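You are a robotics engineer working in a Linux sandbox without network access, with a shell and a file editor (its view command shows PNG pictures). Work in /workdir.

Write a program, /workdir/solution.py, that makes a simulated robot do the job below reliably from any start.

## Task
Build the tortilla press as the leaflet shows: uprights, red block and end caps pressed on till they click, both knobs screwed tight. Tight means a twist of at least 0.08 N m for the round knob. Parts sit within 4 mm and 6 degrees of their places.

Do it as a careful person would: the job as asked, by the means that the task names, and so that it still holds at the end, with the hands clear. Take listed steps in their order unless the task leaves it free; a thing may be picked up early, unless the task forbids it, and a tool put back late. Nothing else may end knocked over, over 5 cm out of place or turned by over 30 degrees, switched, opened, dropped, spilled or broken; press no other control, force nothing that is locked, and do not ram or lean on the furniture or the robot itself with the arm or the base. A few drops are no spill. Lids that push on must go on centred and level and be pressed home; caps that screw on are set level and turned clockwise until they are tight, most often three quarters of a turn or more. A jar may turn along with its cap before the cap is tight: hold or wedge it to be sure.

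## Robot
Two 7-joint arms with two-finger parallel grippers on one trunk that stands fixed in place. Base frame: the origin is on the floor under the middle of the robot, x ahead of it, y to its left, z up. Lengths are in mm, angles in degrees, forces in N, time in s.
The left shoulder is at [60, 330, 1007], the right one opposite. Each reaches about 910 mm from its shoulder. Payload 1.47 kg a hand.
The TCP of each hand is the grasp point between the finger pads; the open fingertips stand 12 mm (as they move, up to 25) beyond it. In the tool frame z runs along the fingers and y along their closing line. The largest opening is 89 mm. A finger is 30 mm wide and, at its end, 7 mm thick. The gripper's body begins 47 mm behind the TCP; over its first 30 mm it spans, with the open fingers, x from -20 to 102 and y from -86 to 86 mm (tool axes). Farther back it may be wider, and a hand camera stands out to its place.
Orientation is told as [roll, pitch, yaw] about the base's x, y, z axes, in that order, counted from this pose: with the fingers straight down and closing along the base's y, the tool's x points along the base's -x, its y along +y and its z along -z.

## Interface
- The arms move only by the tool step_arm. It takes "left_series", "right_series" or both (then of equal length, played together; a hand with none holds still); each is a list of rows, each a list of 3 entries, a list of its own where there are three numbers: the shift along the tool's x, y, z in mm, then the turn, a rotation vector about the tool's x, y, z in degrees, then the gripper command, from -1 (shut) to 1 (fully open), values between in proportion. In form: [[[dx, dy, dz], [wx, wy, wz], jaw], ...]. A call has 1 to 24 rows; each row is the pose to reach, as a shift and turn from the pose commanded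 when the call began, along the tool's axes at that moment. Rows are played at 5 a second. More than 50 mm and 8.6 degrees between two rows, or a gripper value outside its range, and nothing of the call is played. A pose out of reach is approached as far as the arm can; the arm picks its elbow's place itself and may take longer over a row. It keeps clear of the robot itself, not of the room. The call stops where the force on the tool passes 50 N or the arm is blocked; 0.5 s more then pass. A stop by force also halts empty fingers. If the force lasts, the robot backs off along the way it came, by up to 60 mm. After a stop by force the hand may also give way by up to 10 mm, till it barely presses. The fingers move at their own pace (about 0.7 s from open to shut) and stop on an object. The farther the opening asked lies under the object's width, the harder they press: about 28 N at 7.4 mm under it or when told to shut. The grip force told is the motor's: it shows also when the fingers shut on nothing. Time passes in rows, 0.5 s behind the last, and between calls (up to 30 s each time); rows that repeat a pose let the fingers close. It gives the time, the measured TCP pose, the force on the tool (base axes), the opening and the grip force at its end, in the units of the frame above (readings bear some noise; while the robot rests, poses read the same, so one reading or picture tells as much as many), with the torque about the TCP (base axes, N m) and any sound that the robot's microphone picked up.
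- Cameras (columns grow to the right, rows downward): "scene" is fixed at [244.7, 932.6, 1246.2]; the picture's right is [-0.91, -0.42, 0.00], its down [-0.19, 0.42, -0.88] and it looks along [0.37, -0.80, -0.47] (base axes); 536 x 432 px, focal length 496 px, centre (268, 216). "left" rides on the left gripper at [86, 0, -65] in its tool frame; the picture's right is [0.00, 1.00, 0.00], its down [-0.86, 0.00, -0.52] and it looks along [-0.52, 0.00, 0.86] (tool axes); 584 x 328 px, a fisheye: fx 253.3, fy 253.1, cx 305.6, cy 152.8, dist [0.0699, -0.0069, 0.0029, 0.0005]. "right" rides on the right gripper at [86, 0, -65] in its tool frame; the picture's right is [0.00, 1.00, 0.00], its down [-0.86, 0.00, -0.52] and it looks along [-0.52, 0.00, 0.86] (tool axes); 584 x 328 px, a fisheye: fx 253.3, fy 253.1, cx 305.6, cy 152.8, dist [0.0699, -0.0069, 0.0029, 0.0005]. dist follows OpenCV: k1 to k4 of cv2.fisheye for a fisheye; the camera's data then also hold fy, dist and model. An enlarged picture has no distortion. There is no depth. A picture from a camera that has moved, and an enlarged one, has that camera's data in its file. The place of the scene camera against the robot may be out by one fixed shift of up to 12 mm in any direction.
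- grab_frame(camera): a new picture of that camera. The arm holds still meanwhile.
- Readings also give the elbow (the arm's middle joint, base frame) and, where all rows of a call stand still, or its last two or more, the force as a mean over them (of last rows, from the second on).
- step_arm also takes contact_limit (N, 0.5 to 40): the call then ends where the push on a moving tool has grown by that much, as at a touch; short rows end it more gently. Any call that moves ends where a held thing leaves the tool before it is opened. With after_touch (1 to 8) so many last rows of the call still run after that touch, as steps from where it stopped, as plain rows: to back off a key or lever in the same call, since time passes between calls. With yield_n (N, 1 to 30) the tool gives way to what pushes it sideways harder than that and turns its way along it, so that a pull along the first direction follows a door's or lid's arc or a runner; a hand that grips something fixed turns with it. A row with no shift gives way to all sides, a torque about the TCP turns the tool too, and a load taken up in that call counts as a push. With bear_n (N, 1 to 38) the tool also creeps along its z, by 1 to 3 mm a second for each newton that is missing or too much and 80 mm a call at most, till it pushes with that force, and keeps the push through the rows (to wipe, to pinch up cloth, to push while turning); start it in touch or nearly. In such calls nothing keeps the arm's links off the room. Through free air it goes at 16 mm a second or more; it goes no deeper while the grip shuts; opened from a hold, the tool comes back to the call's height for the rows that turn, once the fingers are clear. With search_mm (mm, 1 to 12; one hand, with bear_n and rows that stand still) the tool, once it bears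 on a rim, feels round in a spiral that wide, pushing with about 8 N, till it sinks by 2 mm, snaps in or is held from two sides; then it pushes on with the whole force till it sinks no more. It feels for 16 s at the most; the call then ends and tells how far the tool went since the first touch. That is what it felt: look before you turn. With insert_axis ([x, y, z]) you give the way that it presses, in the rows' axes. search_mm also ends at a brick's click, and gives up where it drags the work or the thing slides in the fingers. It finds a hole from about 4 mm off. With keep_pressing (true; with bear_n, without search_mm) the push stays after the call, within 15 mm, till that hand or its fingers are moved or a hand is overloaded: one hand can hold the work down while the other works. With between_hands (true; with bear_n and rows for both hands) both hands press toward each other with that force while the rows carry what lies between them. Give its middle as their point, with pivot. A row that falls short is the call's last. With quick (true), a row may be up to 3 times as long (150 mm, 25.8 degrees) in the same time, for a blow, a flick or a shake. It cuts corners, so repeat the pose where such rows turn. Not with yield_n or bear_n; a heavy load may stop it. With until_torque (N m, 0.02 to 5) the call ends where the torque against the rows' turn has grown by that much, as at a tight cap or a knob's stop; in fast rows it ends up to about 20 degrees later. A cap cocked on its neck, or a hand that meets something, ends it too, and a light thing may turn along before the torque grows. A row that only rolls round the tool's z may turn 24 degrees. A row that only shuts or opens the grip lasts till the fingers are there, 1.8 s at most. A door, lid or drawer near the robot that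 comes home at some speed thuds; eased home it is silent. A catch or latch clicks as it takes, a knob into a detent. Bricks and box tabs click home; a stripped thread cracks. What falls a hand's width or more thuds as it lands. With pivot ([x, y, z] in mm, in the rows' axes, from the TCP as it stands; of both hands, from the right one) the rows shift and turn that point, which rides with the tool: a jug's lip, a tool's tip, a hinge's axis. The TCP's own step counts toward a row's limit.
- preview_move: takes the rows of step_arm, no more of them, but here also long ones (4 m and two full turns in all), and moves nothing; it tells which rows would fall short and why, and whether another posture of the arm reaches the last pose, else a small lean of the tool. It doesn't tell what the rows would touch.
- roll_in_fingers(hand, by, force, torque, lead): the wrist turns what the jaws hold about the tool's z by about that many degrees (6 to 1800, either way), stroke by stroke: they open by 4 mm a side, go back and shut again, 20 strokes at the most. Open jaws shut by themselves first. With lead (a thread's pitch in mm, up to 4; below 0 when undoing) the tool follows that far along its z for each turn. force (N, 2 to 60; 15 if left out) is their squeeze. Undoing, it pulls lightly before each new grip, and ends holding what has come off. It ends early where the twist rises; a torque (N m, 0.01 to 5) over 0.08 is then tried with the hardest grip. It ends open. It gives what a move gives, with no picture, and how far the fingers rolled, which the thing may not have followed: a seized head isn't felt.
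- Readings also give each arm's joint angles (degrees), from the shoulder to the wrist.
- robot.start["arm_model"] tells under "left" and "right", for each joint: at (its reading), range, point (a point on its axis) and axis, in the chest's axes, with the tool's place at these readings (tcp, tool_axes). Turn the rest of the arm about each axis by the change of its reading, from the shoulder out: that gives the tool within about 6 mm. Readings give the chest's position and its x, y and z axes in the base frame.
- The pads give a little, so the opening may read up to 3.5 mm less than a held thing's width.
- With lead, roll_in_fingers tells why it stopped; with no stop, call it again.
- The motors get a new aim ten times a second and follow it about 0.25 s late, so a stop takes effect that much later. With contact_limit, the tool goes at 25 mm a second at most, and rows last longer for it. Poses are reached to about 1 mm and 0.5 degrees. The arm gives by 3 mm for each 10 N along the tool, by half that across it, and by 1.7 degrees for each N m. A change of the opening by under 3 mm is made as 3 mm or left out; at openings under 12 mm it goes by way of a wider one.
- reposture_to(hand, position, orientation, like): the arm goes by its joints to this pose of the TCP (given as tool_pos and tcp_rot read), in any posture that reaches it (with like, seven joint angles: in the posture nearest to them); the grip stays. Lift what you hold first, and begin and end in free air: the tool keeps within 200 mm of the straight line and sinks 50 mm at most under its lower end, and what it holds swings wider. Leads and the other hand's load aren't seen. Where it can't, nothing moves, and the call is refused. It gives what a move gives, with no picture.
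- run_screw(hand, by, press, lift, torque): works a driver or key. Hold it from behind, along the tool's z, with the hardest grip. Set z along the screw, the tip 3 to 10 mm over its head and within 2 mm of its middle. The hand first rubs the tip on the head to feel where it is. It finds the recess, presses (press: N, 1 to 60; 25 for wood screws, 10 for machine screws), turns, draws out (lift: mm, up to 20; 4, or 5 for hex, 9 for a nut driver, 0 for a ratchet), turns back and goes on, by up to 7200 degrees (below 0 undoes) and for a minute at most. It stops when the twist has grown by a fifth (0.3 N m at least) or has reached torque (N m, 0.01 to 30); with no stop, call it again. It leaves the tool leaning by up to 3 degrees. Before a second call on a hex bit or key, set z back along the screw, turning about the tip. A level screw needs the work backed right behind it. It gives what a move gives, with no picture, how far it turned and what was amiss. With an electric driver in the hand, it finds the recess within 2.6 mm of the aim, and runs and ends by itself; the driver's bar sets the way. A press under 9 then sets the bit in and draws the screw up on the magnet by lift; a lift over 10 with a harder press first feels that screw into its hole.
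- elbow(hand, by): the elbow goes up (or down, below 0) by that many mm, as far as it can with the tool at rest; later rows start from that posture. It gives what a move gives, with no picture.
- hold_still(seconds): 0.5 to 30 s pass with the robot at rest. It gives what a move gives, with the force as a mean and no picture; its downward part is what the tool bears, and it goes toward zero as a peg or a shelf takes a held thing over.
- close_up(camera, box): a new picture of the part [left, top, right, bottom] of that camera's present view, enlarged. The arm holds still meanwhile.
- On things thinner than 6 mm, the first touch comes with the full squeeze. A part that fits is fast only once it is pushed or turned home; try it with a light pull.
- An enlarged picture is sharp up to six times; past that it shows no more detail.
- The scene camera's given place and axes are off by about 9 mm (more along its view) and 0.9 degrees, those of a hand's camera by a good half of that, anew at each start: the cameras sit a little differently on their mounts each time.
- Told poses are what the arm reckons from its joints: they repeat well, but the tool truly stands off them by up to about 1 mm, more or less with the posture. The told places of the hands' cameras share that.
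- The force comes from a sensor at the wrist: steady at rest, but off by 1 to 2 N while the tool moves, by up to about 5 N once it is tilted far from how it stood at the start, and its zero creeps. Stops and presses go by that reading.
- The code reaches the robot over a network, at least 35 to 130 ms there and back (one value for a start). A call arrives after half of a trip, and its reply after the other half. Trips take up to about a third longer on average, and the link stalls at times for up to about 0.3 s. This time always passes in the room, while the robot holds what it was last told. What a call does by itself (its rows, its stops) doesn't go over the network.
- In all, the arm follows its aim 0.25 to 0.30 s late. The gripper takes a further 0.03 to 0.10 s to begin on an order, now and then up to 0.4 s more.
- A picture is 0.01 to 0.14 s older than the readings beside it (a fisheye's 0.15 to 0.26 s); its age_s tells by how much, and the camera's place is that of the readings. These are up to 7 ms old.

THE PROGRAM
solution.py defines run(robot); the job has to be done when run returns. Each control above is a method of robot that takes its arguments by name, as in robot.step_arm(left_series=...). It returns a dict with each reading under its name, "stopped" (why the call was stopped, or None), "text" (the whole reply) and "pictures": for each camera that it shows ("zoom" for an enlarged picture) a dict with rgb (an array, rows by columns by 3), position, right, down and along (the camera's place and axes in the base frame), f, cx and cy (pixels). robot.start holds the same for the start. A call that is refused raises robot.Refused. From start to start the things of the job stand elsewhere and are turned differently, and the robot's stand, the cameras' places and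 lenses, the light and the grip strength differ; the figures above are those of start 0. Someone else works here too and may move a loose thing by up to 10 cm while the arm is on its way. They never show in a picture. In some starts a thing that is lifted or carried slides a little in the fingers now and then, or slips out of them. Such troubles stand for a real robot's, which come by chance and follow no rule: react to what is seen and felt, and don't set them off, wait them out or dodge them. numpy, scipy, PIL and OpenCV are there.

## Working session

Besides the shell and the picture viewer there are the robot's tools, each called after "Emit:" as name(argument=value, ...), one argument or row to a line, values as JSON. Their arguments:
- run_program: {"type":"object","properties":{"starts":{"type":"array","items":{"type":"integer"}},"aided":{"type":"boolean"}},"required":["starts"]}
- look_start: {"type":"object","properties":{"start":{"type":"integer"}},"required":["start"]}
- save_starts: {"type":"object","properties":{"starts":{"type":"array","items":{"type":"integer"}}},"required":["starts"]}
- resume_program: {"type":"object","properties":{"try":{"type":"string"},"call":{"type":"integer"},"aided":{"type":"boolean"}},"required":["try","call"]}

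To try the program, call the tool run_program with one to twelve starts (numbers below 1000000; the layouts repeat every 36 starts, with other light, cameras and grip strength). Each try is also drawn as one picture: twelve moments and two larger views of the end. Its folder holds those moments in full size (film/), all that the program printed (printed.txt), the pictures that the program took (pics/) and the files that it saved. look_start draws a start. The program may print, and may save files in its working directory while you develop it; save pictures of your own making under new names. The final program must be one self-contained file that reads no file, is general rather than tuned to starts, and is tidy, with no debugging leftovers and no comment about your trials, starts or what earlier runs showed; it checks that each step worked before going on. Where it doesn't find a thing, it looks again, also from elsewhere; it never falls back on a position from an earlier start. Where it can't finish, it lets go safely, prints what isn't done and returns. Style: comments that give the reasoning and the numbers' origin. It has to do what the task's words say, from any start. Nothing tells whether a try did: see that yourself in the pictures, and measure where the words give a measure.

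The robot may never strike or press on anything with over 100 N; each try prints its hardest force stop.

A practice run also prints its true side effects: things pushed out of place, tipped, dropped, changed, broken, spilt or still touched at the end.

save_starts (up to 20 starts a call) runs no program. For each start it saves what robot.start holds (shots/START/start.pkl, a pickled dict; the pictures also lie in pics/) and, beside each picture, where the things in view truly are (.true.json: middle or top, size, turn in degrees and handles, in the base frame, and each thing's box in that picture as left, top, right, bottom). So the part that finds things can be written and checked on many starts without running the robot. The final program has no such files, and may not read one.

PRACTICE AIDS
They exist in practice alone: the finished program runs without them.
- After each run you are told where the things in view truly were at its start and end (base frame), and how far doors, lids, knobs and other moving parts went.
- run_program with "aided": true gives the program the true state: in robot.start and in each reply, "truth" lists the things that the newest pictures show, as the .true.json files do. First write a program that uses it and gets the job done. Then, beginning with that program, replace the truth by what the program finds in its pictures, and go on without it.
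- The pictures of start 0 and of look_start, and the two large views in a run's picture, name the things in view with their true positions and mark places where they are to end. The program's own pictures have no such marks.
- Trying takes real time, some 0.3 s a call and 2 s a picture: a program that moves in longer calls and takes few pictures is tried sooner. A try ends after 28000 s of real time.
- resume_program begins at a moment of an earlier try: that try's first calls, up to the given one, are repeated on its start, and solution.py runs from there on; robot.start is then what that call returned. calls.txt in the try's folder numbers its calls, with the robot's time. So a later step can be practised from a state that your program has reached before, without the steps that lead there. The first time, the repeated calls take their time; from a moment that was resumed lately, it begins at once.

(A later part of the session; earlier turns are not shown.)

```bash
cd /workdir; sed -n 523,560p runs/042_start94/log.txt | cut -c1-260; ls runs/042_start94 | grep -v "^cp_" | tail -70 | tr '\n' ' '
```

```text
unwind right [-37.6 -29.8 10.1 133.4 5.1 76.4 110.1] False
  press [0.8 0.1 -0.6 0 -0.1 0.1] 0.72 1
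unwind right [28.8 12.7 3.2 97.9 -0.4 69.3 -133.3] False
  press [-0.4 0.2 0.4 0 0 0] 0.71 1
  measure plate 0.71 [-1.6 -1.4 1.6][-0.1 -0.3 -0.8] 0.68
  measure lever 0.78 [-0.9 -0.8 -0.1][-2.1 -0.2 0.8] 0.68
== checkpoint 1201 taken knob t = 1999.50 MB 379 cpu 264 01:21
  watch 1.44 [575.6 -69.7 950.6][-180 30 -90] [0.7 0.9 1 1.3 0.9 2.9]
  slid 0.93 0.93 [1.1 -0.8 0.9 0.5 0.3 0]
  compare [0 -0.5 -0.1 -0.1 0.2 0.1] 0.90 host [1.4 0.7 -0.8 0.2 -1.2 0] 0.81
  slid 0.91 0.92 [1.1 -0.8 0.9 -0.5 0.1 0]
  compare [0.4 -0.5 -0.1 -0.2 0.3 0.1] 0.89 host [1 0.9 -0.6 0.2 -1.1 -0.1] 0.76
INJECT 3.00
   advance 9 [1.7 0.3 8.4] [0.1 -0.1 0.4] [0 0.3 0] False
   advance 6.50 [0.4 0.8 7.2] [-0.4 0 -0.1] [0.1 0.4 -0.1] False
   advance 3 [0.4 0.1 4] [0.2 -0.2 -0.1] [0.1 0.5 2.6] False
   advance -4 [0.6 0.1 4.3] [0.1 -0.1 -0.1] [0 0.1 1.7] True
   feel in {} None [0.6 -0.8 4.2 0.1 -0.3 -0.1] [-2.5 0.8 7.7]
   feel in {'search_mm': 3} stopped in row 2 (left hand): it sank and bears again, or is held from two sides; the commanded pose is now the measured one [1 -1.4 -0.8 -0.3 0.1 -0.1] [-0.4 -1.1 0.8]
  watch 1.75 [471.1 -7.5 941.5][180 30 -150] [0.6 1.3 1.1 1.9 1 2.9]
  slid 0.79 0.99 [1.2 -1.3 0.7 0.1 -0.1 0]
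  compare [0.6 -0.1 0 0.2 1.6 0] 0.89 host [-0.2 1.3 0.1 -0.4 -0.1 -0.5] 0.88
CHECK True [0.4 -0.7 6.2][0.6 2 -89.7] 29.60
== checkpoint 1232 knob set t = 2047.30 MB 379 cpu 271 01:23
  stroke left 57 (57 57)
  knob 0.87 [-0.3 -1.6 2.7 0 0.1 0]
   rolled 168.00 None [-0.2 -0.6 -0.3]
   rolled 336.00 None [-0.3 -0.4 -0.2]
   rolled 504.00 None [-0.2 -0.4 -0.2]
   rolled 672.00 None [2.2 1.1 -0.6]
TROUBLE the lever's knob the knob does not get tight
unwind left [26.4 23.2 3.3 88.3 -0.7 68.7 46.8] False
  press [6.6 -9.9 0.1 -0.1 0 -0.3] 0.26 9
find press 0.59 [-2.4 -5.2 0.3 -0.2 0 -14.5] (0.67 0.39 0.37 0.36) (0.59 0.18 0.19 0.09 0.21)
unwind right [-36 -29.5 8.8 133.6 4.5 75.8 110.7] False
  press [0.5 -1 -1 0.1 -0.1 0] 0.76 1
unwind right [29.8 12.3 1.5 98.4 -0.2 69.4 -133.6] False
  press [-0.1 0.3 0.7 -0.1 -0.1 0] 0.70 1
ov_3328_inspect_knob.jpg ov_333_compare_cheek.jpg ov_338_compare_cheek.jpg ov_3413_inspect_knob.jpg ov_3469_inspect_knob.jpg ov_3550_inspect_knob.jpg ov_3685_measure.jpg ov_3697_measure.jpg ov_3733_inspect_knob.jpg ov_376_pick_post.jpg ov_3780_inspect_knob.jpg ov_3843_inspect_knob.jpg ov_3904_inspect_knob.jpg ov_393_compare_post.jpg ov_3987_inspect_knob.jpg ov_398_compare_post.jpg ov_4066_inspect_knob.jpg ov_4121_inspect_knob.jpg ov_4200_measure.jpg ov_4210_measure.jpg ov_4230_inspect_knob.jpg ov_431_pick_post.jpg ov_455_inspect_post.jpg ov_463_pick_post.jpg ov_476_compare_post.jpg ov_481_compare_post.jpg ov_486_compare_post.jpg ov_491_compare_post.jpg ov_506_measure.jpg ov_532_pick_plate.jpg ov_547_compare_plate.jpg ov_552_compare_plate.jpg ov_577_measure.jpg ov_587_pick_long_pin.jpg ov_602_compare_long_pin.jpg ov_607_compare_long_pin.jpg ov_634_pick_block.jpg ov_645_compare_block.jpg ov_650_compare_block.jpg ov_691_pick_lever.jpg ov_705_compare_lever.jpg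 ov_710_compare_lever.jpg ov_731_measure.jpg ov_739_pick_short_pin.jpg ov_751_compare_short_pin.jpg ov_756_compare_short_pin.jpg ov_779_pick_cap.jpg ov_790_compare_cap.jpg ov_795_compare_cap.jpg ov_831_measure.jpg ov_841_pick_cap.jpg ov_854_compare_cap.jpg ov_859_compare_cap.jpg ov_903_measure.jpg ov_915_measure.jpg ov_925_pick_knob.jpg ov_936_compare_knob.jpg ov_941_compare_knob.jpg ov_946_compare_knob.jpg ov_951_compare_knob.jpg ov_965_measure.jpg ov_974_measure.jpg ov_983_compare_knob.jpg ov_988_compare_knob.jpg ov_993_compare_knob.jpg ov_998_compare_knob.jpg pics printed.txt solution.py views.txt 
```

```bash
cd /workdir; grep -n "roll_in" runs/042_start94/calls_log.txt | tail -5 | cut -c1-300; cat dev/debug.py | head -120
```

```text
1127:#1127 t=1900.8 roll_in_fingers {'hand': 'left', 'by': 123, 'torque': 0.15, 'lead': 1} l p=[506.3, -103.4, 838.0] r=[0.1, -0.3, -126.1] F=[-0.6, -0.7, -0.6] M=[0.13, -0.1, -0.02] o=42.0 g=0.0 q=[47, 37, -3, 87, 3, 56, 96] || fingers rolled: 0.0 | strokes: 2 | stopped: the twist at the wrist rose
1241:#1241 t=2065.6 roll_in_fingers {'hand': 'left', 'by': 168, 'torque': 0.15, 'lead': 1} l p=[575.4, 50.7, 912.2] r=[-0.1, 0.0, 101.9] F=[-0.2, -0.6, -0.3] M=[0.11, -0.05, -0.01] o=42.0 g=0.0 q=[16, 26, 15, 93, -7, 62, -45] || fingers rolled: 168.0 | strokes: 2
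1243:#1243 t=2078.9 roll_in_fingers {'hand': 'left', 'by': 168, 'torque': 0.15, 'lead': 1} l p=[575.8, 50.3, 910.7] r=[0.1, 0.1, 101.9] F=[-0.3, -0.4, -0.2] M=[0.1, -0.05, -0.01] o=42.0 g=0.1 q=[15, 26, 16, 93, -8, 62, -45] || fingers rolled: 168.0 | strokes: 2
1245:#1245 t=2092.6 roll_in_fingers {'hand': 'left', 'by': 168, 'torque': 0.15, 'lead': 1} l p=[575.2, 50.4, 910.5] r=[-0.2, 0.0, 102.2] F=[-0.2, -0.4, -0.2] M=[0.09, -0.04, -0.01] o=42.0 g=0.0 q=[15, 26, 17, 93, -8, 62, -44] || fingers rolled: 168.0 | strokes: 2
1247:#1247 t=2106.0 roll_in_fingers {'hand': 'left', 'by': 168, 'torque': 0.15, 'lead': 1} l p=[577.1, 52.5, 909.8] r=[0.0, -0.5, 102.1] F=[2.2, 1.1, -0.6] M=[0.14, -0.12, 0.04] o=42.3 g=1.2 q=[14, 26, 17, 92, -9, 63, -44] || fingers rolled: 168.0 | strokes: 2


# ---- development aids (not part of the final program) ----
import pickle, time, traceback, os
CALLS = [0]
def fmt(x):
    if isinstance(x, np.ndarray): return "[" + " ".join(f"{v:.1f}".replace("-0.0", "0").replace(".0", "") for v in x.ravel()) + "]"
    if isinstance(x, (tuple, list)): return "(" + " ".join(map(fmt, x)) + ")"
    return f"{x:.2f}" if isinstance(x, (float, np.floating)) else str(x)
def log(*a):
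    with open("log.txt", "a") as f: f.write(" ".join(map(fmt, a)) + "\n")
def pp(T):
    return fmt(T[:3, 3]) + fmt(Rotation.from_matrix(T[:3, :3]).as_euler("xyz", degrees=True))
def trace_call(link, name, args, reply):
    CALLS[0] += 1
    extra = [l for l in reply["text"].split("\n") if not l.startswith(("left_", "right_", "chest", "t:", "left joints", "right joints"))]
    s = f"#{CALLS[0]} t={link.last['t']} {name} " + str({k: (len(v) if k.endswith('series') else np.round(v, 2).tolist() if isinstance(v, (list, float)) else v) for k, v in args.items()})
    if name not in ("close_up", "hold_still", "preview_move"):
        for h in ("left", "right"):
            if h + "_series" in args or args.get("hand") == h:
                s += f" {h[0]} p={reply[h+'_tool_pos']} r={reply[h+'_tcp_rot']} F={reply[h+'_contact_force']} M={reply[h+'_torque']} o={reply[h+'_opening']} g={reply[h+'_finger_force']} q={np.round(reply[h+'_joint angles']).astype(int).tolist()}"
    if name == "close_up":
        side = args["camera"]
        with open("views.txt", "a") as f: f.write(f"{CALLS[0]} {side} {link.last[side + '_opening']}\n")
        extra = []
    with open("calls_log.txt", "a") as f: f.write(s + (" || " + " | ".join(extra) if extra else "") + "\n")
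    if reply.get("truth"): link.truth = reply["truth"]
def overlay(name, views, items, scale=0.75):
    from PIL import Image
    ims = []
    for v in views:
        im = np.ascontiguousarray(v.rgb.copy())
        for shape, T in items:
            P = apply(T, shape.edges(apply(inv(T), v.camera[:3, 3]))[0])
            P = P[v.shows(P, 0, [(s, t) for s, t in items if t is not T])]
            for u in v.project(P): cv2.circle(im, (int(u[0] * 16), int(u[1] * 16)), 14, (0, 255, 255), -1, cv2.LINE_AA, 4)
        ims.append(cv2.resize(im, None, fx=scale, fy=scale, interpolation=cv2.INTER_AREA))
    Image.fromarray(np.hstack(ims)).save(name if "/" in name else f"ov_{CALLS[0]:03d}_{name.replace(' ', '_')}.jpg", quality=88)
NAMES = {"press base": "BASE", "press plate": "PLATE", "press lever": "LEVER", "long pin": "LONG_PIN", "short pin": "SHORT_PIN", "short cheek": "CHEEK", "tall post": "POST",
         "pressure block": "BLOCK", "red end cap": "CAP", "round knob": "KNOB", "press plate board": "PLATE_BOARD", "press lever board": "LEVER_BOARD"}
def truth_pose(t):
    """rough pose from a truth entry (direction of any tilt is unknown)"""
    if t["name"] not in NAMES: return None
    shape = globals()[NAMES[t["name"]]]; c = vec(*t["centre"]); R = turn(Z, t["yaw"])
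    if shape in (PLATE_BOARD, LEVER_BOARD): return shape, pose(c, turn(Z, t["yaw"] + 90))
    if shape in (CHEEK, POST, KNOB, LONG_PIN, SHORT_PIN, CAP): R = R @ turn(X, t["tilt"])
    if shape in (LONG_PIN, SHORT_PIN, CAP): R = turn(Z, t["yaw"] + 90) @ turn(Y, 90)
    return shape, pose(c - R @ shape.middle, R)
def bench_from_truth(things):
    bench = Bench(); bench.table = 740.0
    for t in things:
        r = truth_pose(t)
        if r: bench.things.append(Thing(*r))
    base = bench.every(BASE)[0]; base.seat = np.eye(4)
    left = bench.every(PLATE_BOARD)[0]
    if not bench.every(LEVER_BOARD):
        pin = bench.every(LONG_PIN)[0]; R = turn(Z, heading(pin.T[:3, 2]))
        bench.things.append(Thing(LEVER_BOARD, pose(np.r_[(pin.middle - R @ vec(9, 88, 0))[:2], 750], R)))
    lane = np.mean([b.T[1, 3] for b in bench.every(PLATE_BOARD, LEVER_BOARD)])
    bench.things.append(Thing(LEAFLET, pose((base.T[0, 3] + 237, lane, 740), turn(Y, 27))))
    return bench
def checkpoint(link, bench, name):
    ids = {id(v): k for k, v in globals().items() if isinstance(v, Shape)}
    state = dict(table=bench.table, things=[(ids[id(t.shape)], t.T.tolist(), None if t.seat is None else t.seat.tolist()) for t in bench.things],
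                 arms=[(a.mount_error.tolist(), a.asked_opening, bench.things.index(a.held) if a.held else None, None if a.in_hand is None else a.in_hand.tolist(), a.width, a.white.tolist()) for a in link.arms], sure=[t.sure for t in bench.things], calls=CALLS[0])
    import json
    json.dump(state, open(f"cp_{CALLS[0]:04d}_{name.replace(' ', '_')}.json", "w"))
    import resource
    log("== checkpoint", CALLS[0], name, "t =", link.last["t"], "MB", resource.getrusage(0).ru_maxrss // 1024, "cpu", int(time.process_time()), time.strftime("%H:%M"))
RESUME = None
class Enough(BaseException): pass
TROUBLES = [0, 14]
def stop_on_trouble():
    TROUBLES[0] += 1
    if TROUBLES[0] >= TROUBLES[1]: raise Enough()
def start_up(robot):
    """link and bench, from the truth or from an embedded checkpoint"""
    if RESUME is None:
        link = Link(robot); return link, None
    state, extra = RESUME
    robot.start.setdefault("pictures", {})
    for side in ("left", "right"): robot.start["pictures"][side] = dict(extra["lens"], rgb=np.zeros((328, 584, 3)))
    robot.start["arm_model"] = extra["arm_model"]
    link = Link(robot); bench = Bench(); bench.table = state["table"]; CALLS[0] = state["calls"]
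    for name, T, seat in state["things"]:
        t = Thing(globals()[name], np.array(T)); t.seat = None if seat is None else np.array(seat); bench.things.append(t)
    for t, s in zip(bench.things, state["sure"]): t.sure = s
    for a, (m, o, h, ih, w, white) in zip(link.arms, state["arms"]):
        a.white = np.float32(white)
        a.mount_error, a.asked_opening, a.width = np.array(m), o, w
        a.held, a.in_hand = (None if h is None else bench.things[h]), (None if ih is None else np.array(ih))
        if a.held: a.taken_from = a.held.T; a.held.T = a.pose @ a.in_hand
    return link, bench
def all_truth(robot, link):
    """truth of everything, after moving both hands to see the whole table"""
    seen = {}
    def add(ts):
        for t in ts or []: seen[(t["name"], tuple(t["centre"]))] = t
    add(robot.start.get("truth"))
    return list(seen.values())
def save_views(name, views, **more):
    rows = [dict(side=v.arm.side, told=v.told, tool=v.tool, focal=v.focal, centre=v.centre, opening=v.opening, png=cv2.imencode(".png", v.rgb)[1].tobytes(),
                 mount=v.arm.mount_error, white=v.arm.white) for v in views]
    pickle.dump(dict(views=rows, **more), open(name, "wb"))
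def load_views(name):
    d = pickle.load(open(name, "rb")); views = []
    class A: pass
    for r in d["views"]:
        a = A(); a.side, a.mount_error, a.pose, a.opening, a.held = r["side"], r["mount"], r["tool"], r["opening"], None
        a.other = A(); a.other.opening, a.other.pose = 88, pose((0, 0, 3000))
        R = r["told"][:3, :3]
        views.append(View(dict(right=R[:, 0], down=R[:, 1], along=R[:, 2], position=r["told"][:3, 3], f=r["focal"], cx=r["centre"][0] + .5, cy=r["centre"][1] + .5,
                               rgb=cv2.imdecode(np.frombuffer(r["png"], np.uint8), 1)), a))
        a.white = r.get("white", np.float32([1.07, 1.02, 0.91]))
    if "white" not in d["views"][0] and len(views) == 17:
        for k in (1, 9):
            w = np.median([sample(v.blurred(3), v.project(d['press'][None, :3, 3])[None])[0, 0] for v in views[k:k + 4]], 0)
            for v in views[k:k + 8]: v.arm.white = w / w.mean()
    return views, d
def resumed(builder, steps):
```

```bash
cd /workdir; sed -n 1228,1256p runs/042_start94/calls_log.txt | cut -c1-420; ls runs/042_start94 | grep "ov_12[0-9][0-9]\|ov_13[0-9][0-9]"; ls runs/042_start94/film | head -20
```

```text
#1228 t=2040.3 close_up {'camera': 'left', 'box': [209, 183, 384, 199]}
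#1229 t=2040.3 preview_move {'right_series': 16} || every row is in reach
#1230 t=2044.8 step_arm {'right_series': 16} r p=[358.6, -470.6, 1030.4] r=[0.2, 0.0, 39.8] F=[0.2, 0.1, 0.4] M=[-0.01, 0.01, 0.0] o=88.7 g=0.2 q=[-36, -29, 9, 134, 4, 76, 111]
#1231 t=2045.8 step_arm {'left_series': 1} l p=[575.2, 51.8, 901.2] r=[0.5, -0.8, 129.5] F=[-0.5, -0.4, -0.2] M=[0.09, -0.09, -0.01] o=40.0 g=0.0 q=[25, 26, 4, 93, -2, 62, -21]
#1232 t=2047.3 step_arm {'left_series': 4} l p=[576.0, 51.9, 937.3] r=[0.4, -0.7, 129.5] F=[-0.3, -0.6, -0.6] M=[0.11, -0.06, -0.01] o=40.0 g=0.1 q=[25, 24, 4, 89, -2, 67, -21]
#1233 t=2047.3 preview_move {'left_series': 24} || every row is in reach
#1234 t=2052.3 step_arm {'left_series': 21} l p=[576.1, 51.8, 948.1] r=[-0.1, -0.1, -89.8] F=[-0.3, -0.4, -0.3] M=[0.09, -0.05, -0.01] o=40.0 g=0.0 q=[40, 24, -15, 89, 6, 68, 114]
#1235 t=2053.4 hold_still {'seconds': 0.5}
#1236 t=2053.4 close_up {'camera': 'left', 'box': [234, 150, 364, 166]}
#1237 t=2054.4 step_arm {'left_series': 1} l p=[576.1, 52.7, 928.5] r=[-0.1, -0.1, -89.9] F=[-0.5, -0.5, -0.2] M=[0.11, -0.08, -0.02] o=40.0 g=0.0 q=[40, 25, -14, 91, 7, 65, 114]
#1238 t=2055.5 hold_still {'seconds': 0.5}
#1239 t=2055.5 close_up {'camera': 'left', 'box': [225, 171, 371, 187]}
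#1240 t=2057.0 step_arm {'left_series': 3, 'contact_limit': 8} l p=[575.2, 50.8, 910.9] r=[-0.2, -0.1, -89.9] F=[-0.3, -0.6, -0.2] M=[0.12, -0.06, -0.01] o=40.0 g=0.1 q=[40, 26, -14, 93, 7, 62, 114]
#1241 t=2065.6 roll_in_fingers {'hand': 'left', 'by': 168, 'torque': 0.15, 'lead': 1} l p=[575.4, 50.7, 912.2] r=[-0.1, 0.0, 101.9] F=[-0.2, -0.6, -0.3] M=[0.11, -0.05, -0.01] o=42.0 g=0.0 q=[16, 26, 15, 93, -7, 62, -45] || fingers rolled: 168.0 | strokes: 2
#1242 t=2070.6 step_arm {'left_series': 22, 'contact_limit': 8} l p=[575.9, 49.6, 911.2] r=[-0.1, 0.2, -90.0] F=[-0.4, -0.8, -0.3] M=[0.12, -0.07, -0.01] o=38.8 g=0.0 q=[37, 26, -10, 92, 5, 62, 116]
#1243 t=2078.9 roll_in_fingers {'hand': 'left', 'by': 168, 'torque': 0.15, 'lead': 1} l p=[575.8, 50.3, 910.7] r=[0.1, 0.1, 101.9] F=[-0.3, -0.4, -0.2] M=[0.1, -0.05, -0.01] o=42.0 g=0.1 q=[15, 26, 16, 93, -8, 62, -45] || fingers rolled: 168.0 | strokes: 2
#1244 t=2084.0 step_arm {'left_series': 22, 'contact_limit': 8} l p=[575.9, 50.5, 911.0] r=[0.0, 0.0, -89.9] F=[-0.3, -0.3, -0.3] M=[0.09, -0.06, -0.01] o=39.3 g=0.0 q=[36, 25, -9, 93, 4, 62, 116]
#1245 t=2092.6 roll_in_fingers {'hand': 'left', 'by': 168, 'torque': 0.15, 'lead': 1} l p=[575.2, 50.4, 910.5] r=[-0.2, 0.0, 102.2] F=[-0.2, -0.4, -0.2] M=[0.09, -0.04, -0.01] o=42.0 g=0.0 q=[15, 26, 17, 93, -8, 62, -44] || fingers rolled: 168.0 | strokes: 2
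#1246 t=2097.4 step_arm {'left_series': 21, 'contact_limit': 8} l p=[575.6, 51.2, 910.5] r=[-0.3, 0.0, -90.1] F=[-0.3, -0.4, -0.2] M=[0.09, -0.05, -0.02] o=38.8 g=0.1 q=[36, 26, -9, 93, 4, 62, 115]
#1247 t=2106.0 roll_in_fingers {'hand': 'left', 'by': 168, 'torque': 0.15, 'lead': 1} l p=[577.1, 52.5, 909.8] r=[0.0, -0.5, 102.1] F=[2.2, 1.1, -0.6] M=[0.14, -0.12, 0.04] o=42.3 g=1.2 q=[14, 26, 17, 92, -9, 63, -44] || fingers rolled: 168.0 | strokes: 2
#1248 t=2109.4 step_arm {'left_series': 21, 'contact_limit': 8} l p=[570.3, 42.2, 910.2] r=[0.4, -0.7, -162.9] F=[-0.5, -2.2, -0.1] M=[0.05, -0.06, -0.06] o=39.6 g=1.2 q=[26, 25, 3, 93, -1, 62, 47] || stopped in row 14 (left hand): the force on the tool changed by as much as was asked; the commanded pose now lies on the row's line, as far along as the tool got
#1249 t=2110.9 step_arm {'left_series': 4} l p=[570.5, 43.2, 955.0] r=[0.3, -0.6, -162.9] F=[-0.2, -0.4, -0.5] M=[0.09, -0.04, -0.02] o=39.6 g=0.1 q=[26, 23, 3, 88, -1, 69, 47]
#1250 t=2110.9 preview_move {'left_series': 24} || left hand would fall short: row 22, 23, 24 (row 22: joint 7 at its end (1 is at the shoulder); short by 0.0 mm and 16.0 degrees; another posture of the arm reaches the last pose)
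#1251 t=2110.9 preview_move {'left_series': 24} || left hand would fall short: row 23, 24 (row 23: joint 7 at its end (1 is at the shoulder); short by 6.0 mm and 9.0 degrees; another posture of the arm reaches the last pose)
#1252 t=2112.8 step_arm {'left_series': 1} l p=[570.5, 43.0, 980.8] r=[0.2, -0.8, -162.9] F=[-0.5, -0.3, -0.4] M=[0.08, -0.08, -0.02] o=88.7 g=0.0 q=[26, 23, 3, 85, -1, 73, 47]
#1253 t=2117.2 reposture_to {'hand': 'left', 'position': [505.94, -67.54, 980.6], 'orientation': [0.0, 0.0, 0.0], 'like': [41.33, 25.34, 0.52, 84.3, -0.23, 70.36, -138.14]} l p=[505.9, -67.5, 980.5] r=[0.1, -0.1, 0.0] F=[-0.3, -0.3, -0.3] M=[0.07, -0.05, -0.01] o=88.7 g=0.0 q=[39, 25, 3, 82, -2, 74, -137]
#1254 t=2117.2 preview_move {'left_series': 1} || every row is in reach
#1255 t=2118.2 step_arm {'left_series': 1} l p=[506.0, -67.8, 961.1] r=[0.1, -0.1, 0.1] F=[-0.5, -0.5, -0.3] M=[0.09, -0.1, -0.01] o=88.7 g=0.0 q=[39, 25, 4, 84, -2, 70, -137]
#1256 t=2119.3 hold_still {'seconds': 0.5}
ov_1201_measure.jpg
ov_1210_compare_knob.jpg
ov_1215_compare_knob.jpg
ov_1228_compare_knob.jpg
ov_1239_screw.jpg
ov_1266_find_press.jpg
ov_1276_measure.jpg
ov_1288_measure.jpg
ov_1307_inspect_knob.jpg
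ov_1337_inspect_knob.jpg
ov_1382_inspect_knob.jpg
00_0s.png
01_134s.png
02_282s.png
03_703s.png
04_1078s.png
05_1641s.png
06_2246s.png
07_3233s.png
08_3776s.png
09_4643s.png
10_5418s.png
11_6616s.png
```

```bash
cd /workdir; cat src/e_arm.py
```

```text
# ----------------------------------------------------------------------------
# The arms
# ----------------------------------------------------------------------------
DOWN = np.diag([-1.0, 1.0, -1.0])   # the tool's axes at roll, pitch and yaw 0
UPPER_ARM, FOREARM = 297.7, 351.2   # these four lengths are those of robot.start["arm_model"]
WRIST_BACK, WRIST_ASIDE = 247.0, 76.0
WRIST_RADIUS = 52.0
MARGIN = 12.0   # kept round the bulky parts of the hand, which are modelled roughly


class Trouble(Exception):
    """A step did not work out."""


def hand_rotation(twist, swing=(0, 0, 0)):
    """The fingers down and turned by twist about the vertical, then swung by a level rotation vector."""
    return turn(swing, 1) @ turn(Z, twist) @ DOWN


def twist_and_swing(R):
    swing = aligning(-Z, R[:, 2])
    return heading(swing.T @ R @ DOWN @ X), rotvec(swing)


class Arm:
    def __init__(self, link, side):
        self.link, self.side = link, side
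        self.sign = 1 if side == "left" else -1
        start = link.robot.start
        self.model = start["arm_model"][side]
        self.chest = pose(start["chest position"], np.array(start["chest axes"]).T)
        self.shoulder = apply(self.chest, self.model["point"][0])
        self.lens = {key: start["pictures"][side][key] for key in ("f", "fy", "cx", "cy", "dist")}
        self.picture_size = start["pictures"][side]["rgb"].shape[1::-1]
        self.mount_error = np.eye(4)
        self.white = np.float32([1.07, 1.02, 0.91])     # warm daylight, until the disc has been seen
        self.asked_opening = FULL_OPENING
        self.held, self.in_hand, self.width = None, None, 0.0   # a Thing, its pose in the tool frame, the opening
        self.taken_from = None
        self.busy = False

    def reading(self, name):
        return np.array(self.link.last[f"{self.side}_{name}"], float)

    @property
    def pose(self):
        R = Rotation.from_euler("xyz", self.reading("tcp_rot"), degrees=True).as_matrix()
        return pose(self.reading("tool_pos"), R @ DOWN)

    @property
    def opening(self):
        return float(self.reading("opening"))

    @property
    def force(self):
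        return self.reading("contact_force")

    @property
    def roll(self):
        return -self.sign * self.reading("joint angles")[6]

    @property
    def other(self):
        return self.link.arms[self.sign > 0]

    def distance(self, points):
        """About how far each point is from this hand, its forearm and what it holds; they are taken as balls."""
        hand = [(0, 0, -25, 30), (0, 0, -110, 60), (0, 0, -170, 48), (0, 0, -220, 48), (0, 0, -270, 48),
                (90, 0, -72, 24), (55, 0, -100, 20)]
        half = self.opening / 2
        finger = [(half + 3, tip_reach(self.opening) - 18, 24), (half + 22, -55, 26), (30, -55, 38)]
        hand = np.array(hand + [(0, side * y, z, radius) for y, z, radius in finger for side in (-1, 1)], float)
        wrist = apply(self.links(self.reading("joint angles"))[5], self.model["point"][5])
        centres = np.r_[apply(self.pose, hand[:, :3]), np.linspace(wrist, self.reading("elbow"), 7)]
        radii = np.r_[hand[:, 3], np.full(7, WRIST_RADIUS)]
        distances = [np.linalg.norm(points - centre, axis=-1) - radius for centre, radius in zip(centres, radii)]
        if self.held:
            distances.append(self.held.shape.distance(apply(inv(self.held.T), points)))
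        return np.min(distances, 0)

    def balls(self, tools, opening):
        """The hand and its wrist as balls, for a stack of tool poses: the centres, and the radii with their margins."""
        balls = hand_balls(opening)
        centres = np.concatenate([apply_each(tools, balls[:, :3]), self.posture(tools)[2][:, None]], 1)
        return centres, np.r_[balls[:, 3] + MARGIN * balls[:, 4], WRIST_RADIUS + MARGIN]

    def swept(self, poses):
        """The same along a path, with the outline of what the hand holds."""
        tools = np.array(poses)
        centres, radii = self.balls(tools, max(self.opening, self.asked_opening))
        if self.held:
            outline = apply(self.in_hand, np.r_[self.held.shape.corners, self.held.shape.samples[::3, :3]])
            centres = np.concatenate([centres, apply_each(tools, outline)], 1)
            radii = np.r_[radii, np.zeros(len(outline))]
        return centres, radii

    def passes(self, poses):
        """Whether a path keeps off the other arm, or at least comes no nearer to it."""
        path = [self.pose] + [P for A, B in itertools.pairwise([self.pose, *poses]) for P in line_poses(A, B, 15)]
        centres, radii = self.swept(path)
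        room = (self.other.distance(centres) - radii).min(1)
        return room.min() > min(room[0] - 1, -3)    # both hands are modelled some mm too large

    def posture(self, tools):
        """For a stack of tool poses: the share of the arm's length needed, the last joint's angle
        (about the tool's z, 0 with the camera away from the shoulder) and the wrist's place."""
        z, hub = tools[..., :3, 2], tools[..., :3, 3] - WRIST_BACK * tools[..., :3, 2]
        out = hub - self.shoulder
        ahead = unit(np.cross(z, np.cross(Z, out)))
        wrist = hub - WRIST_ASIDE * ahead
        stretch = np.linalg.norm(wrist - self.shoulder, axis=-1) / (UPPER_ARM + FOREARM)
        x = tools[..., :3, 0]
        return stretch, np.degrees(np.arctan2((np.cross(ahead, x) * z).sum(-1), (ahead * x).sum(-1))), wrist

    def links(self, angles):
        """How each link stands at these joint angles, against the model."""
        model = self.model
        turns = turn(unit(np.array(model["axis"])), (angles - model["at"])[:, None])
        joints = [pose(point - R @ point, R) for point, R in zip(np.array(model["point"]), turns)]
        return list(itertools.accumulate(joints, np.matmul, initial=self.chest))

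    def tool_at(self, angles):
        """The tool's pose at these joint angles, to about 6 mm."""
        return self.links(angles)[-1] @ pose(self.model["tcp"], np.array(self.model["tool_axes"]).T)

    def angles_for(self, T):
        """Joint angles that reach T with the elbow up and all joints well inside their ranges, or None."""
        low, high = np.array(self.model["range"]).T
        easy = vec(-self.sign * heading(T[:3, 3] - self.shoulder), 10, 0, 100, 0, 70, 0)
        weights = 1 / vec(600, 900, 400, 3000, 1000, 1500, 3000)

        def misfit(angles):
            tight = np.maximum(np.maximum(low + 25 - angles, angles - high + 25), 0)
            return np.r_[difference(self.tool_at(angles), T) * (0.1, 0.1, 0.1, 0.5, 0.5, 0.5),
                         (angles - easy) * weights, tight / 60]

        fits = [least_squares(misfit, easy + (0, 0, 0, 0, 0, bend, roll), bounds=(low + 3, high - 3), max_nfev=40)
                for bend in (0, -90) for roll in (-120, 0, 120)]
        best = min(fits, key=lambda result: result.cost)
        return best.x if np.abs(best.fun[:6]).max() < 0.5 else None

    def within_reach(self, T):
        """T, drawn level toward the shoulder if it needs over 95 % of the arm's length."""
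        while self.posture(T)[0] > 0.95:
            T = shifted(T, 4 * unit((self.shoulder - self.posture(T)[2]) * (1, 1, 0.3)))
        return T

    def rows(self, poses):
        local = [inv(self.pose) @ T for T in poses]
        jaw = float(np.clip(2 * self.asked_opening / FULL_OPENING - 1, -1, 1))
        return [[T[:3, 3].tolist(), rotvec(T[:3, :3]).tolist(), jaw] for T in local]

    def follow(self, poses, **options):
        """Plays poses, one a row, and tells why the arm stopped short, if it did."""
        for k in range(0, len(poses), 22):
            chunk = list(poses[k:k + 22])
            # The arm ends a little off its aim; a row more keeps the first step of a call legal.
            chunk = line_poses(self.pose, chunk[0], 49, 8.4) + chunk[1:]
            if len(chunk) > 24:
                return "it fell short"
            stopped = self.link.call("step_arm", **{self.side + "_series": self.rows(chunk)}, **options)["stopped"]
            self.check_hold()
            if stopped:
                return stopped
        return None

    def move(self, T, step=45, **options):
        return self.follow(line_poses(self.pose, T, step), **options)

    def shift(self, offset, step=45, **options):
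        return self.move(shifted(self.pose, offset), step, **options)

    def stay(self, count=1, **options):
        return self.link.call("step_arm", **{self.side + "_series": self.rows([self.pose] * count)}, **options)

    def grip(self, opening):
        self.asked_opening = opening
        self.stay()

    def check_hold(self):
        """Held parts are 18 mm wide at least, and the fingers shut as soon as one is gone."""
        if self.held and self.opening < self.width - 4:
            thing, self.held = self.held, None
            thing.sure = False
            raise Trouble(f"the {thing.shape.name} slipped out of the fingers")

    def reaches(self, poses):
        """Whether the arm, from its present posture, can follow these poses."""
        kept = [poses[k] for k in np.unique(np.linspace(0, len(poses) - 1, 24).round().astype(int))]
        return "fall short" not in self.link.call("preview_move", **{self.side + "_series": self.rows(kept)})["text"]

    @property
    def contorted(self):
        """The arm picks its elbow's place as it goes, and in time winds its joints against each other."""
        angles = np.abs(self.reading("joint angles"))
        return angles[0] > 125 or angles[2] > 100 or angles[4] > 135 or self.reading("elbow")[2] < self.shoulder[2]

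    @property
    def pinned(self):
        """Whether the last joint is at an end of its range, which are at 175 degrees."""
        return abs(self.roll) > 170

    def reposture(self, T, angles):
        """Goes to T by the joints, in the posture nearest to the angles; tells whether there was a way."""
        orientation = Rotation.from_matrix(T[:3, :3] @ DOWN).as_euler("xyz", degrees=True).tolist()
        try:
            self.link.call("reposture_to", hand=self.side, position=T[:3, 3].tolist(), orientation=orientation,
                           like=angles.tolist())
        except Trouble:
            return False
        self.check_hold()
        return True

    def look(self, point, radius):
        """An enlarged picture of so many mm around a point."""
        if self.link.moved:     # a picture is up to 0.26 s old, and the arm settles for some tenths more
            self.link.call("hold_still", seconds=0.5)
        q = apply(inv(self.pose @ CAMERA_MOUNT @ self.mount_error), point)
        x, y = q[:2] / max(q[2], 30)
        half = float(np.clip(radius * np.linalg.norm(q) / max(q[2], 30) ** 2, 0.2, 0.9))
        # The picture comes square, as wide as the box, so a flat box can reach past the fisheye's top.
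        lens = self.lens
        K = np.array([[lens["f"], 0, lens["cx"]], [0, lens["fy"], lens["cy"]], [0, 0, 1]])
        ends = cv2.fisheye.distortPoints(np.array([[[x - half, y], [x + half, y]]]), K, vec(*lens["dist"]))[0]
        width, height = self.picture_size
        left = int(np.clip(ends[0, 0], 0, width - 60))
        right = int(np.clip(ends[1, 0], left + 60, width))
        row = int(np.clip(ends[:, 1].mean(), 8, height - 8))
        reply = self.link.call("close_up", camera=self.side, box=[left, row - 8, right, row + 8])
        return View(reply["pictures"]["zoom"], self)


def line_poses(A, B, step, degrees=8.0):
    """Even steps from A to B, without A."""
    way = difference(B, A)
    count = int(max(1, np.ceil(np.linalg.norm(way[:3]) / step), np.ceil(np.linalg.norm(way[3:]) / degrees)))
    return [nudged(A, way * k / count) for k in range(1, count + 1)]


class Link:
    """Makes the calls and keeps the newest readings."""

    def __init__(self, robot):
        self.robot, self.last, self.moved = robot, robot.start, False
        self.clicks = 0
        self.arms = [Arm(self, "left"), Arm(self, "right")]

    def call(self, name, **arguments):
        try:
            reply = getattr(self.robot, name)(**arguments)
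        except self.robot.Refused as refusal:
            log("REFUSED", name, refusal)  # DEBUG
            raise Trouble(f"{name} was refused: {refusal}") from refusal
        if "left_tool_pos" in reply:
            self.last = reply
            for arm in self.arms:
                if arm.held:
                    arm.held.T = arm.pose @ arm.in_hand
        if name != "preview_move":
            self.moved = name not in ("hold_still", "close_up")
        self.clicks += any(line.startswith("heard") and "snap" in line for line in reply["text"].splitlines())
        trace_call(self, name, arguments, reply)  # DEBUG
        return reply
```

View /workdir/runs/042_start94/ov_1239_screw.jpg

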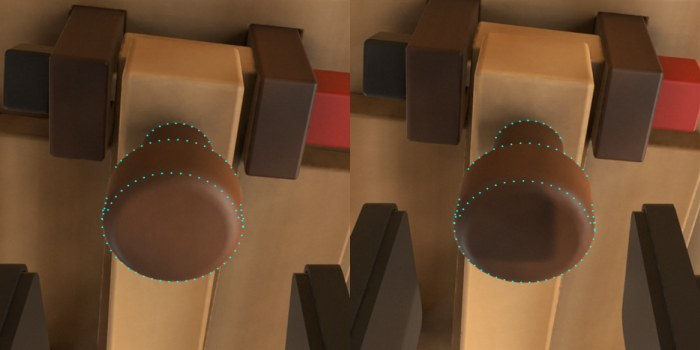

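View /workdir/runs/042_start94/ov_1288_measure.jpg

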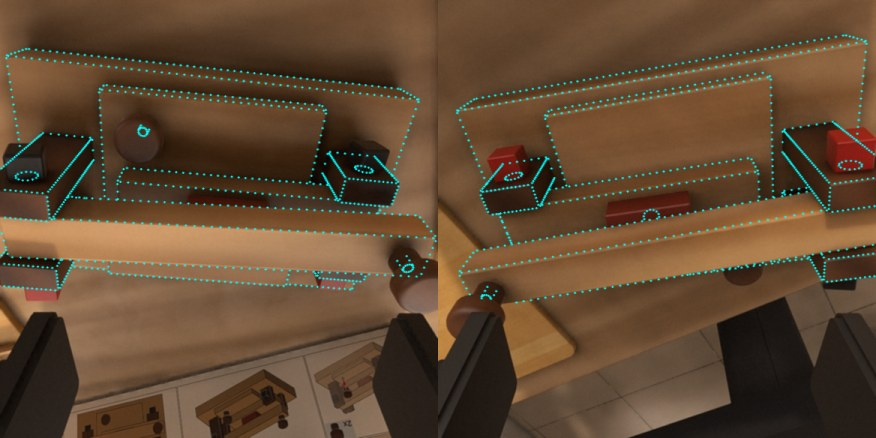

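View /workdir/runs/042_start94/ov_1307_inspect_knob.jpg

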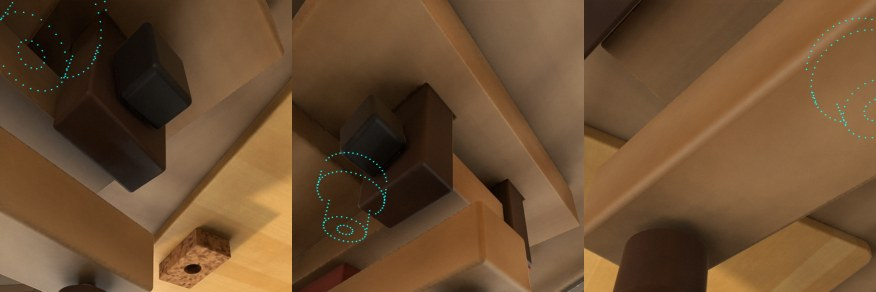

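```bash
cd /workdir; sed -n 560,625p runs/042_start94/log.txt | cut -c1-200; grep -n "def engaged" -A22 src/*.py | cut -d- -f3- | head -40
```

```text
  press [-0.1 0.3 0.7 -0.1 -0.1 0] 0.70 1
  measure plate 0.70 [0.5 1 1.5][0.1 -0.2 0.5] 0.66
  measure lever 0.75 [-1.2 -4.9 0.1][-2.1 0 2.4] 0.66
unwind left [26.7 -40 -38.5 132.3 -24.1 81.7 79.2] False
search knob ((0.66 0.02) (0.64 -0.09) (0.63 -0.43) (0.62 0.02) (0.62 -0.11) (0.62 -0.70) (0.60 -0.57) (0.59 -0.07))
search knob ((0.54 -0.84) (0.53 -1.06) (0.49 -0.81) (0.49 -0.67) (0.49 0.19) (0.46 0.02) (0.46 -0.59) (0.45 0.16))
inspect knob 3 0.19 [554.1 6.7 820.4][176.3 -0.9 177.1] (65.43 179.32)
search knob ((0.74 0.60) (0.68 0.57) (0.68 0.43) (0.67 0.03) (0.61 -0.07) (0.61 0.22) (0.61 0.00) (0.60 -0.11))
unwind right [-0.8 1.9 14.4 145.1 -1.7 33.1 150] False
search knob ((0.51 -0.22) (0.44 -2.46) (0.44 -1.68) (0.44 -2.62) (0.43 -0.03) (0.38 0.17) (0.38 -2.18) (0.36 -1.53))
unwind right [20.7 -7.1 1.3 148.8 -50.2 36.6 -72.4] False
search knob ((0.49 -0.14) (0.47 -2.58) (0.46 -1.74) (0.46 0.05) (0.43 0.04) (0.39 -1.82) (0.38 -2.46) (0.38 -1.25))
inspect knob 3 0.05 [485.6 -224.4 776][-178 -0.1 -179.8] (56.92 175.58)
search knob ((0.76 0.83) (0.67 -0.83) (0.60 -0.82) (0.59 -0.37) (0.58 -0.87) (0.58 -0.87) (0.57 -0.87) (0.57 -0.87))
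search knob ((0.75 0.82) (0.66 0.39) (0.66 0.56) (0.65 -0.15) (0.65 -0.22) (0.64 -1.11) (0.54 0.14) (0.53 -1.18))
unwind right [15.2 52.2 -24.8 63 46.1 46.9 127.8] False
search knob ((0.68 -0.23) (0.65 -0.25) (0.60 0.14) (0.60 -1.53) (0.60 -1.14) (0.58 0.03) (0.51 -0.29) (0.45 -0.21))
unwind right [9.8 51.2 -5.5 61 -19.2 45.2 -131.9] False
search knob ((0.68 -0.30) (0.66 -0.34) (0.61 0.23) (0.60 -1.15) (0.59 0.22) (0.58 -1.53) (0.52 -0.65) (0.47 -0.43))
inspect knob 3 0.23 [823 -271.7 776.7][-177.9 -2.3 -167.3] (18.21 145.06)
search knob ((0.67 -0.29) (0.66 -1.46) (0.64 -0.42) (0.63 0.17) (0.63 -1.50) (0.63 -0.07) (0.54 -0.30) (0.53 -1.53))
search knob ((0.76 0.82) (0.66 0.58) (0.66 -0.14) (0.66 0.59) (0.65 -0.23) (0.64 -0.98) (0.55 0.10) (0.52 -1.16))
unwind left [-48.6 -31.4 18.8 133.9 10 76.1 45.4] False
search knob ((0.69 0.45) (0.69 0.39) (0.65 -0.78) (0.62 0.14) (0.61 -0.82) (0.57 -0.66) (0.52 0.48) (0.48 0.32))
search knob ((0.66 0.34) (0.65 -0.85) (0.62 0.31) (0.61 -1.34) (0.59 -0.90) (0.57 -0.86) (0.52 0.42) (0.46 0.43))
inspect knob 3 0.43 [685.6 148.2 760.4][94.7 -17.6 -85.6] (28.82 98.37)
search knob ((0.70 -0.42) (0.67 0.58) (0.65 -1.48) (0.65 -0.35) (0.65 -0.13) (0.65 -1.55) (0.62 -0.12) (0.57 -0.54))
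search knob ((0.68 0.44) (0.66 0.42) (0.64 0.09) (0.63 0.13) (0.58 -0.06) (0.57 -0.61) (0.51 0.51) (0.47 0.45))
search knob ((0.64 -0.08) (0.64 0.40) (0.63 0.38) (0.62 -0.82) (0.59 -0.00) (0.57 0.37) (0.51 0.45) (0.47 0.43))
inspect knob 3 0.45 [684.9 147.7 758.1][71.6 -4.9 -88.6] (15.02 120.94)
search knob ((0.72 -0.59) (0.67 0.62) (0.67 0.32) (0.64 -0.20) (0.64 0.08) (0.64 -1.50) (0.63 -0.30) (0.54 -0.50))
search knob ((0.75 0.80) (0.66 0.62) (0.65 -0.78) (0.65 -0.16) (0.65 -0.16) (0.65 -1.13) (0.54 0.13) (0.53 -1.18))
unwind left [-135.1 51.5 132 130.6 -35.5 89.6 80.4] False
search knob ((0.74 0.41) (0.71 0.61) (0.68 0.65) (0.67 0.67) (0.66 0.09) (0.65 0.33) (0.64 0.42) (0.62 0.43))
unwind left [-1.1 48.4 -5 68.6 -15.3 36.8 -143.5] False
search knob ((0.66 0.34) (0.64 0.39) (0.64 0.32) (0.63 0.44) (0.60 0.28) (0.59 0.40) (0.58 0.27) (0.56 0.19))
unwind left [-13.5 49 3.1 67.3 17.7 38.1 141.6] False
search knob ((0.64 0.30) (0.63 0.34) (0.62 0.32) (0.62 0.29) (0.59 0.44) (0.58 0.28) (0.56 0.22) (0.56 0.28))
inspect knob 3 0.44 [890.4 414.3 745.8][-0.8 -4 29.6] (36.84 26.31)
search knob ((0.72 0.34) (0.72 0.43) (0.70 0.23) (0.66 0.31) (0.65 0.43) (0.65 0.02) (0.64 0.34) (0.62 0.24))
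search knob ((0.75 0.82) (0.66 0.63) (0.66 0.55) (0.66 -0.10) (0.65 -0.17) (0.64 -0.98) (0.56 0.21) (0.54 -1.20))
unwind left [-136.9 55.4 132 141.7 -42.3 69.8 16.4] False
search knob ((0.73 0.34) (0.70 0.61) (0.68 0.63) (0.67 0.56) (0.66 0.21) (0.65 0.45) (0.65 0.29) (0.62 0.58))
search knob ((0.71 0.44) (0.68 0.32) (0.68 0.53) (0.66 0.46) (0.64 0.44) (0.61 0.26) (0.60 0.34) (0.58 0.30))
search knob ((0.72 0.38) (0.68 0.31) (0.66 0.44) (0.64 0.42) (0.64 0.42) (0.59 0.27) (0.59 0.25) (0.56 0.35))
inspect knob 3 0.44 [886.3 464.6 772.4][173.5 5.5 -179.3] (38.40 176.25)
unwind left [-59.9 78.7 101.6 74.2 -90.4 75.1 16.6] False
search knob ((0.73 0.32) (0.72 0.44) (0.68 0.25) (0.66 0.19) (0.65 0.44) (0.65 0.34) (0.64 0.32) (0.63 0.27))
search knob ((0.75 0.79) (0.66 0.31) (0.66 0.30) (0.65 -0.22) (0.65 0.56) (0.64 -0.15) (0.56 -0.38) (0.54 -1.18))
search knob ((0.74 0.39) (0.70 0.61) (0.68 0.54) (0.66 -0.87) (0.65 0.08) (0.65 0.28) (0.64 0.42) (0.62 0.28))
search knob ((0.62 -0.50) (0.62 0.63) (0.61 0.61) (0.61 -1.47) (0.59 -0.03) (0.58 -0.63) (0.49 -1.23) (0.48 -0.20))
unwind right [-2.2 36.2 -0.3 91.2 16.7 43.8 121.4] False
search knob ((0.63 0.49) (0.61 -0.26) (0.59 0.33) (0.42 -0.16))
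unwind right [12.2 36.5 -12.3 92 -5.8 42 -128.1] False
search knob ((0.59 0.40) (0.57 -1.25) (0.53 -1.02) (0.40 -1.46))
inspect knob 3 0.40 [709.6 -337.6 772.1][177.7 2.6 178.9] (8.96 173.77)
search knob ((0.72 -1.43) (0.69 -1.55) (0.66 -0.64) (0.65 -0.21) (0.63 -1.56) (0.63 -0.87) (0.62 -0.28) (0.60 0.32))
search knob ((0.75 0.80) (0.67 0.62) (0.66 0.60) (0.66 0.00) (0.65 -0.21) (0.64 -0.98) (0.54 -1.15) (0.54 0.22))
unwind left [-105.1 -22.3 109 103.3 23.3 55.6 -3.3] False
search knob ((0.72 0.29) (0.71 0.60) (0.69 0.42) (0.67 -0.57) (0.65 0.53) (0.65 0.33) (0.64 0.16) (0.63 0.49))
search knob ((0.62 -0.42) (0.61 0.66) (0.60 0.58) (0.60 -1.56) (0.59 -0.01) (0.57 0.13) (0.48 -1.16) (0.48 0.18))
TROUBLE the lever's knob a knob cannot be made out
travel: short (59.48 16.52) [-96.4 -85.5 59.7 98.4 80.7 116.5 175.4]
unwind right [-96.4 -85.5 59.7 98.4 80.7 116.5 175.4] False
  press [0.4 -0.5 -0.5 -0.1 -0.1 0] 0.73 1
  press [-0.4 0.1 0.5 0.1 -0.1 0] 0.72 1
src/h_find.py:151:def engaged(shape, T, seats=None):
    """Whether a part at T in the press frame is at one of its seats, or well on its way into it."""
    low, high = (-shape.corners[:, 2].max() + 3, 3) if shape in (LONG_PIN, SHORT_PIN) else (-3, ENTRY[shape] - 2)
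    twist = 50 if shape in (LONG_PIN, SHORT_PIN, CAP) else 15
    return any(np.linalg.norm(local[:2, 3]) < 4 + 0.05 * shape.radius and low < local[2, 3] < high
               and angle(local[:3, 2], Z) < 10 and min(gap(local, twin)[1] for twin in shape.twins) < twist
               for local in (inv(seat) @ T for seat in seats or SEATS[shape]))


def variants(shape, T):
    """Poses that look much like T from above: propped up on an edge or a frame, or slid along its length."""
    middle = apply(T, shape.middle)
    long = T[:3, np.argmax(np.ptp(shape.corners, axis=0))]
    long = unit(long * (1, 1, 0)) if abs(long[2]) < 0.7 else T[:3, 0]
    turns = [turn(long, roll) for roll in (-28, -14, 14, 28)] + [turn(np.cross(Z, long), pitch) for pitch in (-8, 8)]
    if shape.radius > 100:
        turns = [turn(long, roll) for roll in (-18, -6, 6, 18)] + [turn(np.cross(Z, long), pitch) for pitch in (-4, 4)]
    return [pose(middle, R) @ pose(-middle) @ T for R in turns] + [shifted(T, by * long) for by in (-10, 10)]


def settle(bench, thing, T, views):
    """Judges a guess and its variants, and returns the best."""
    middle = apply(T, thing.shape.middle)
```

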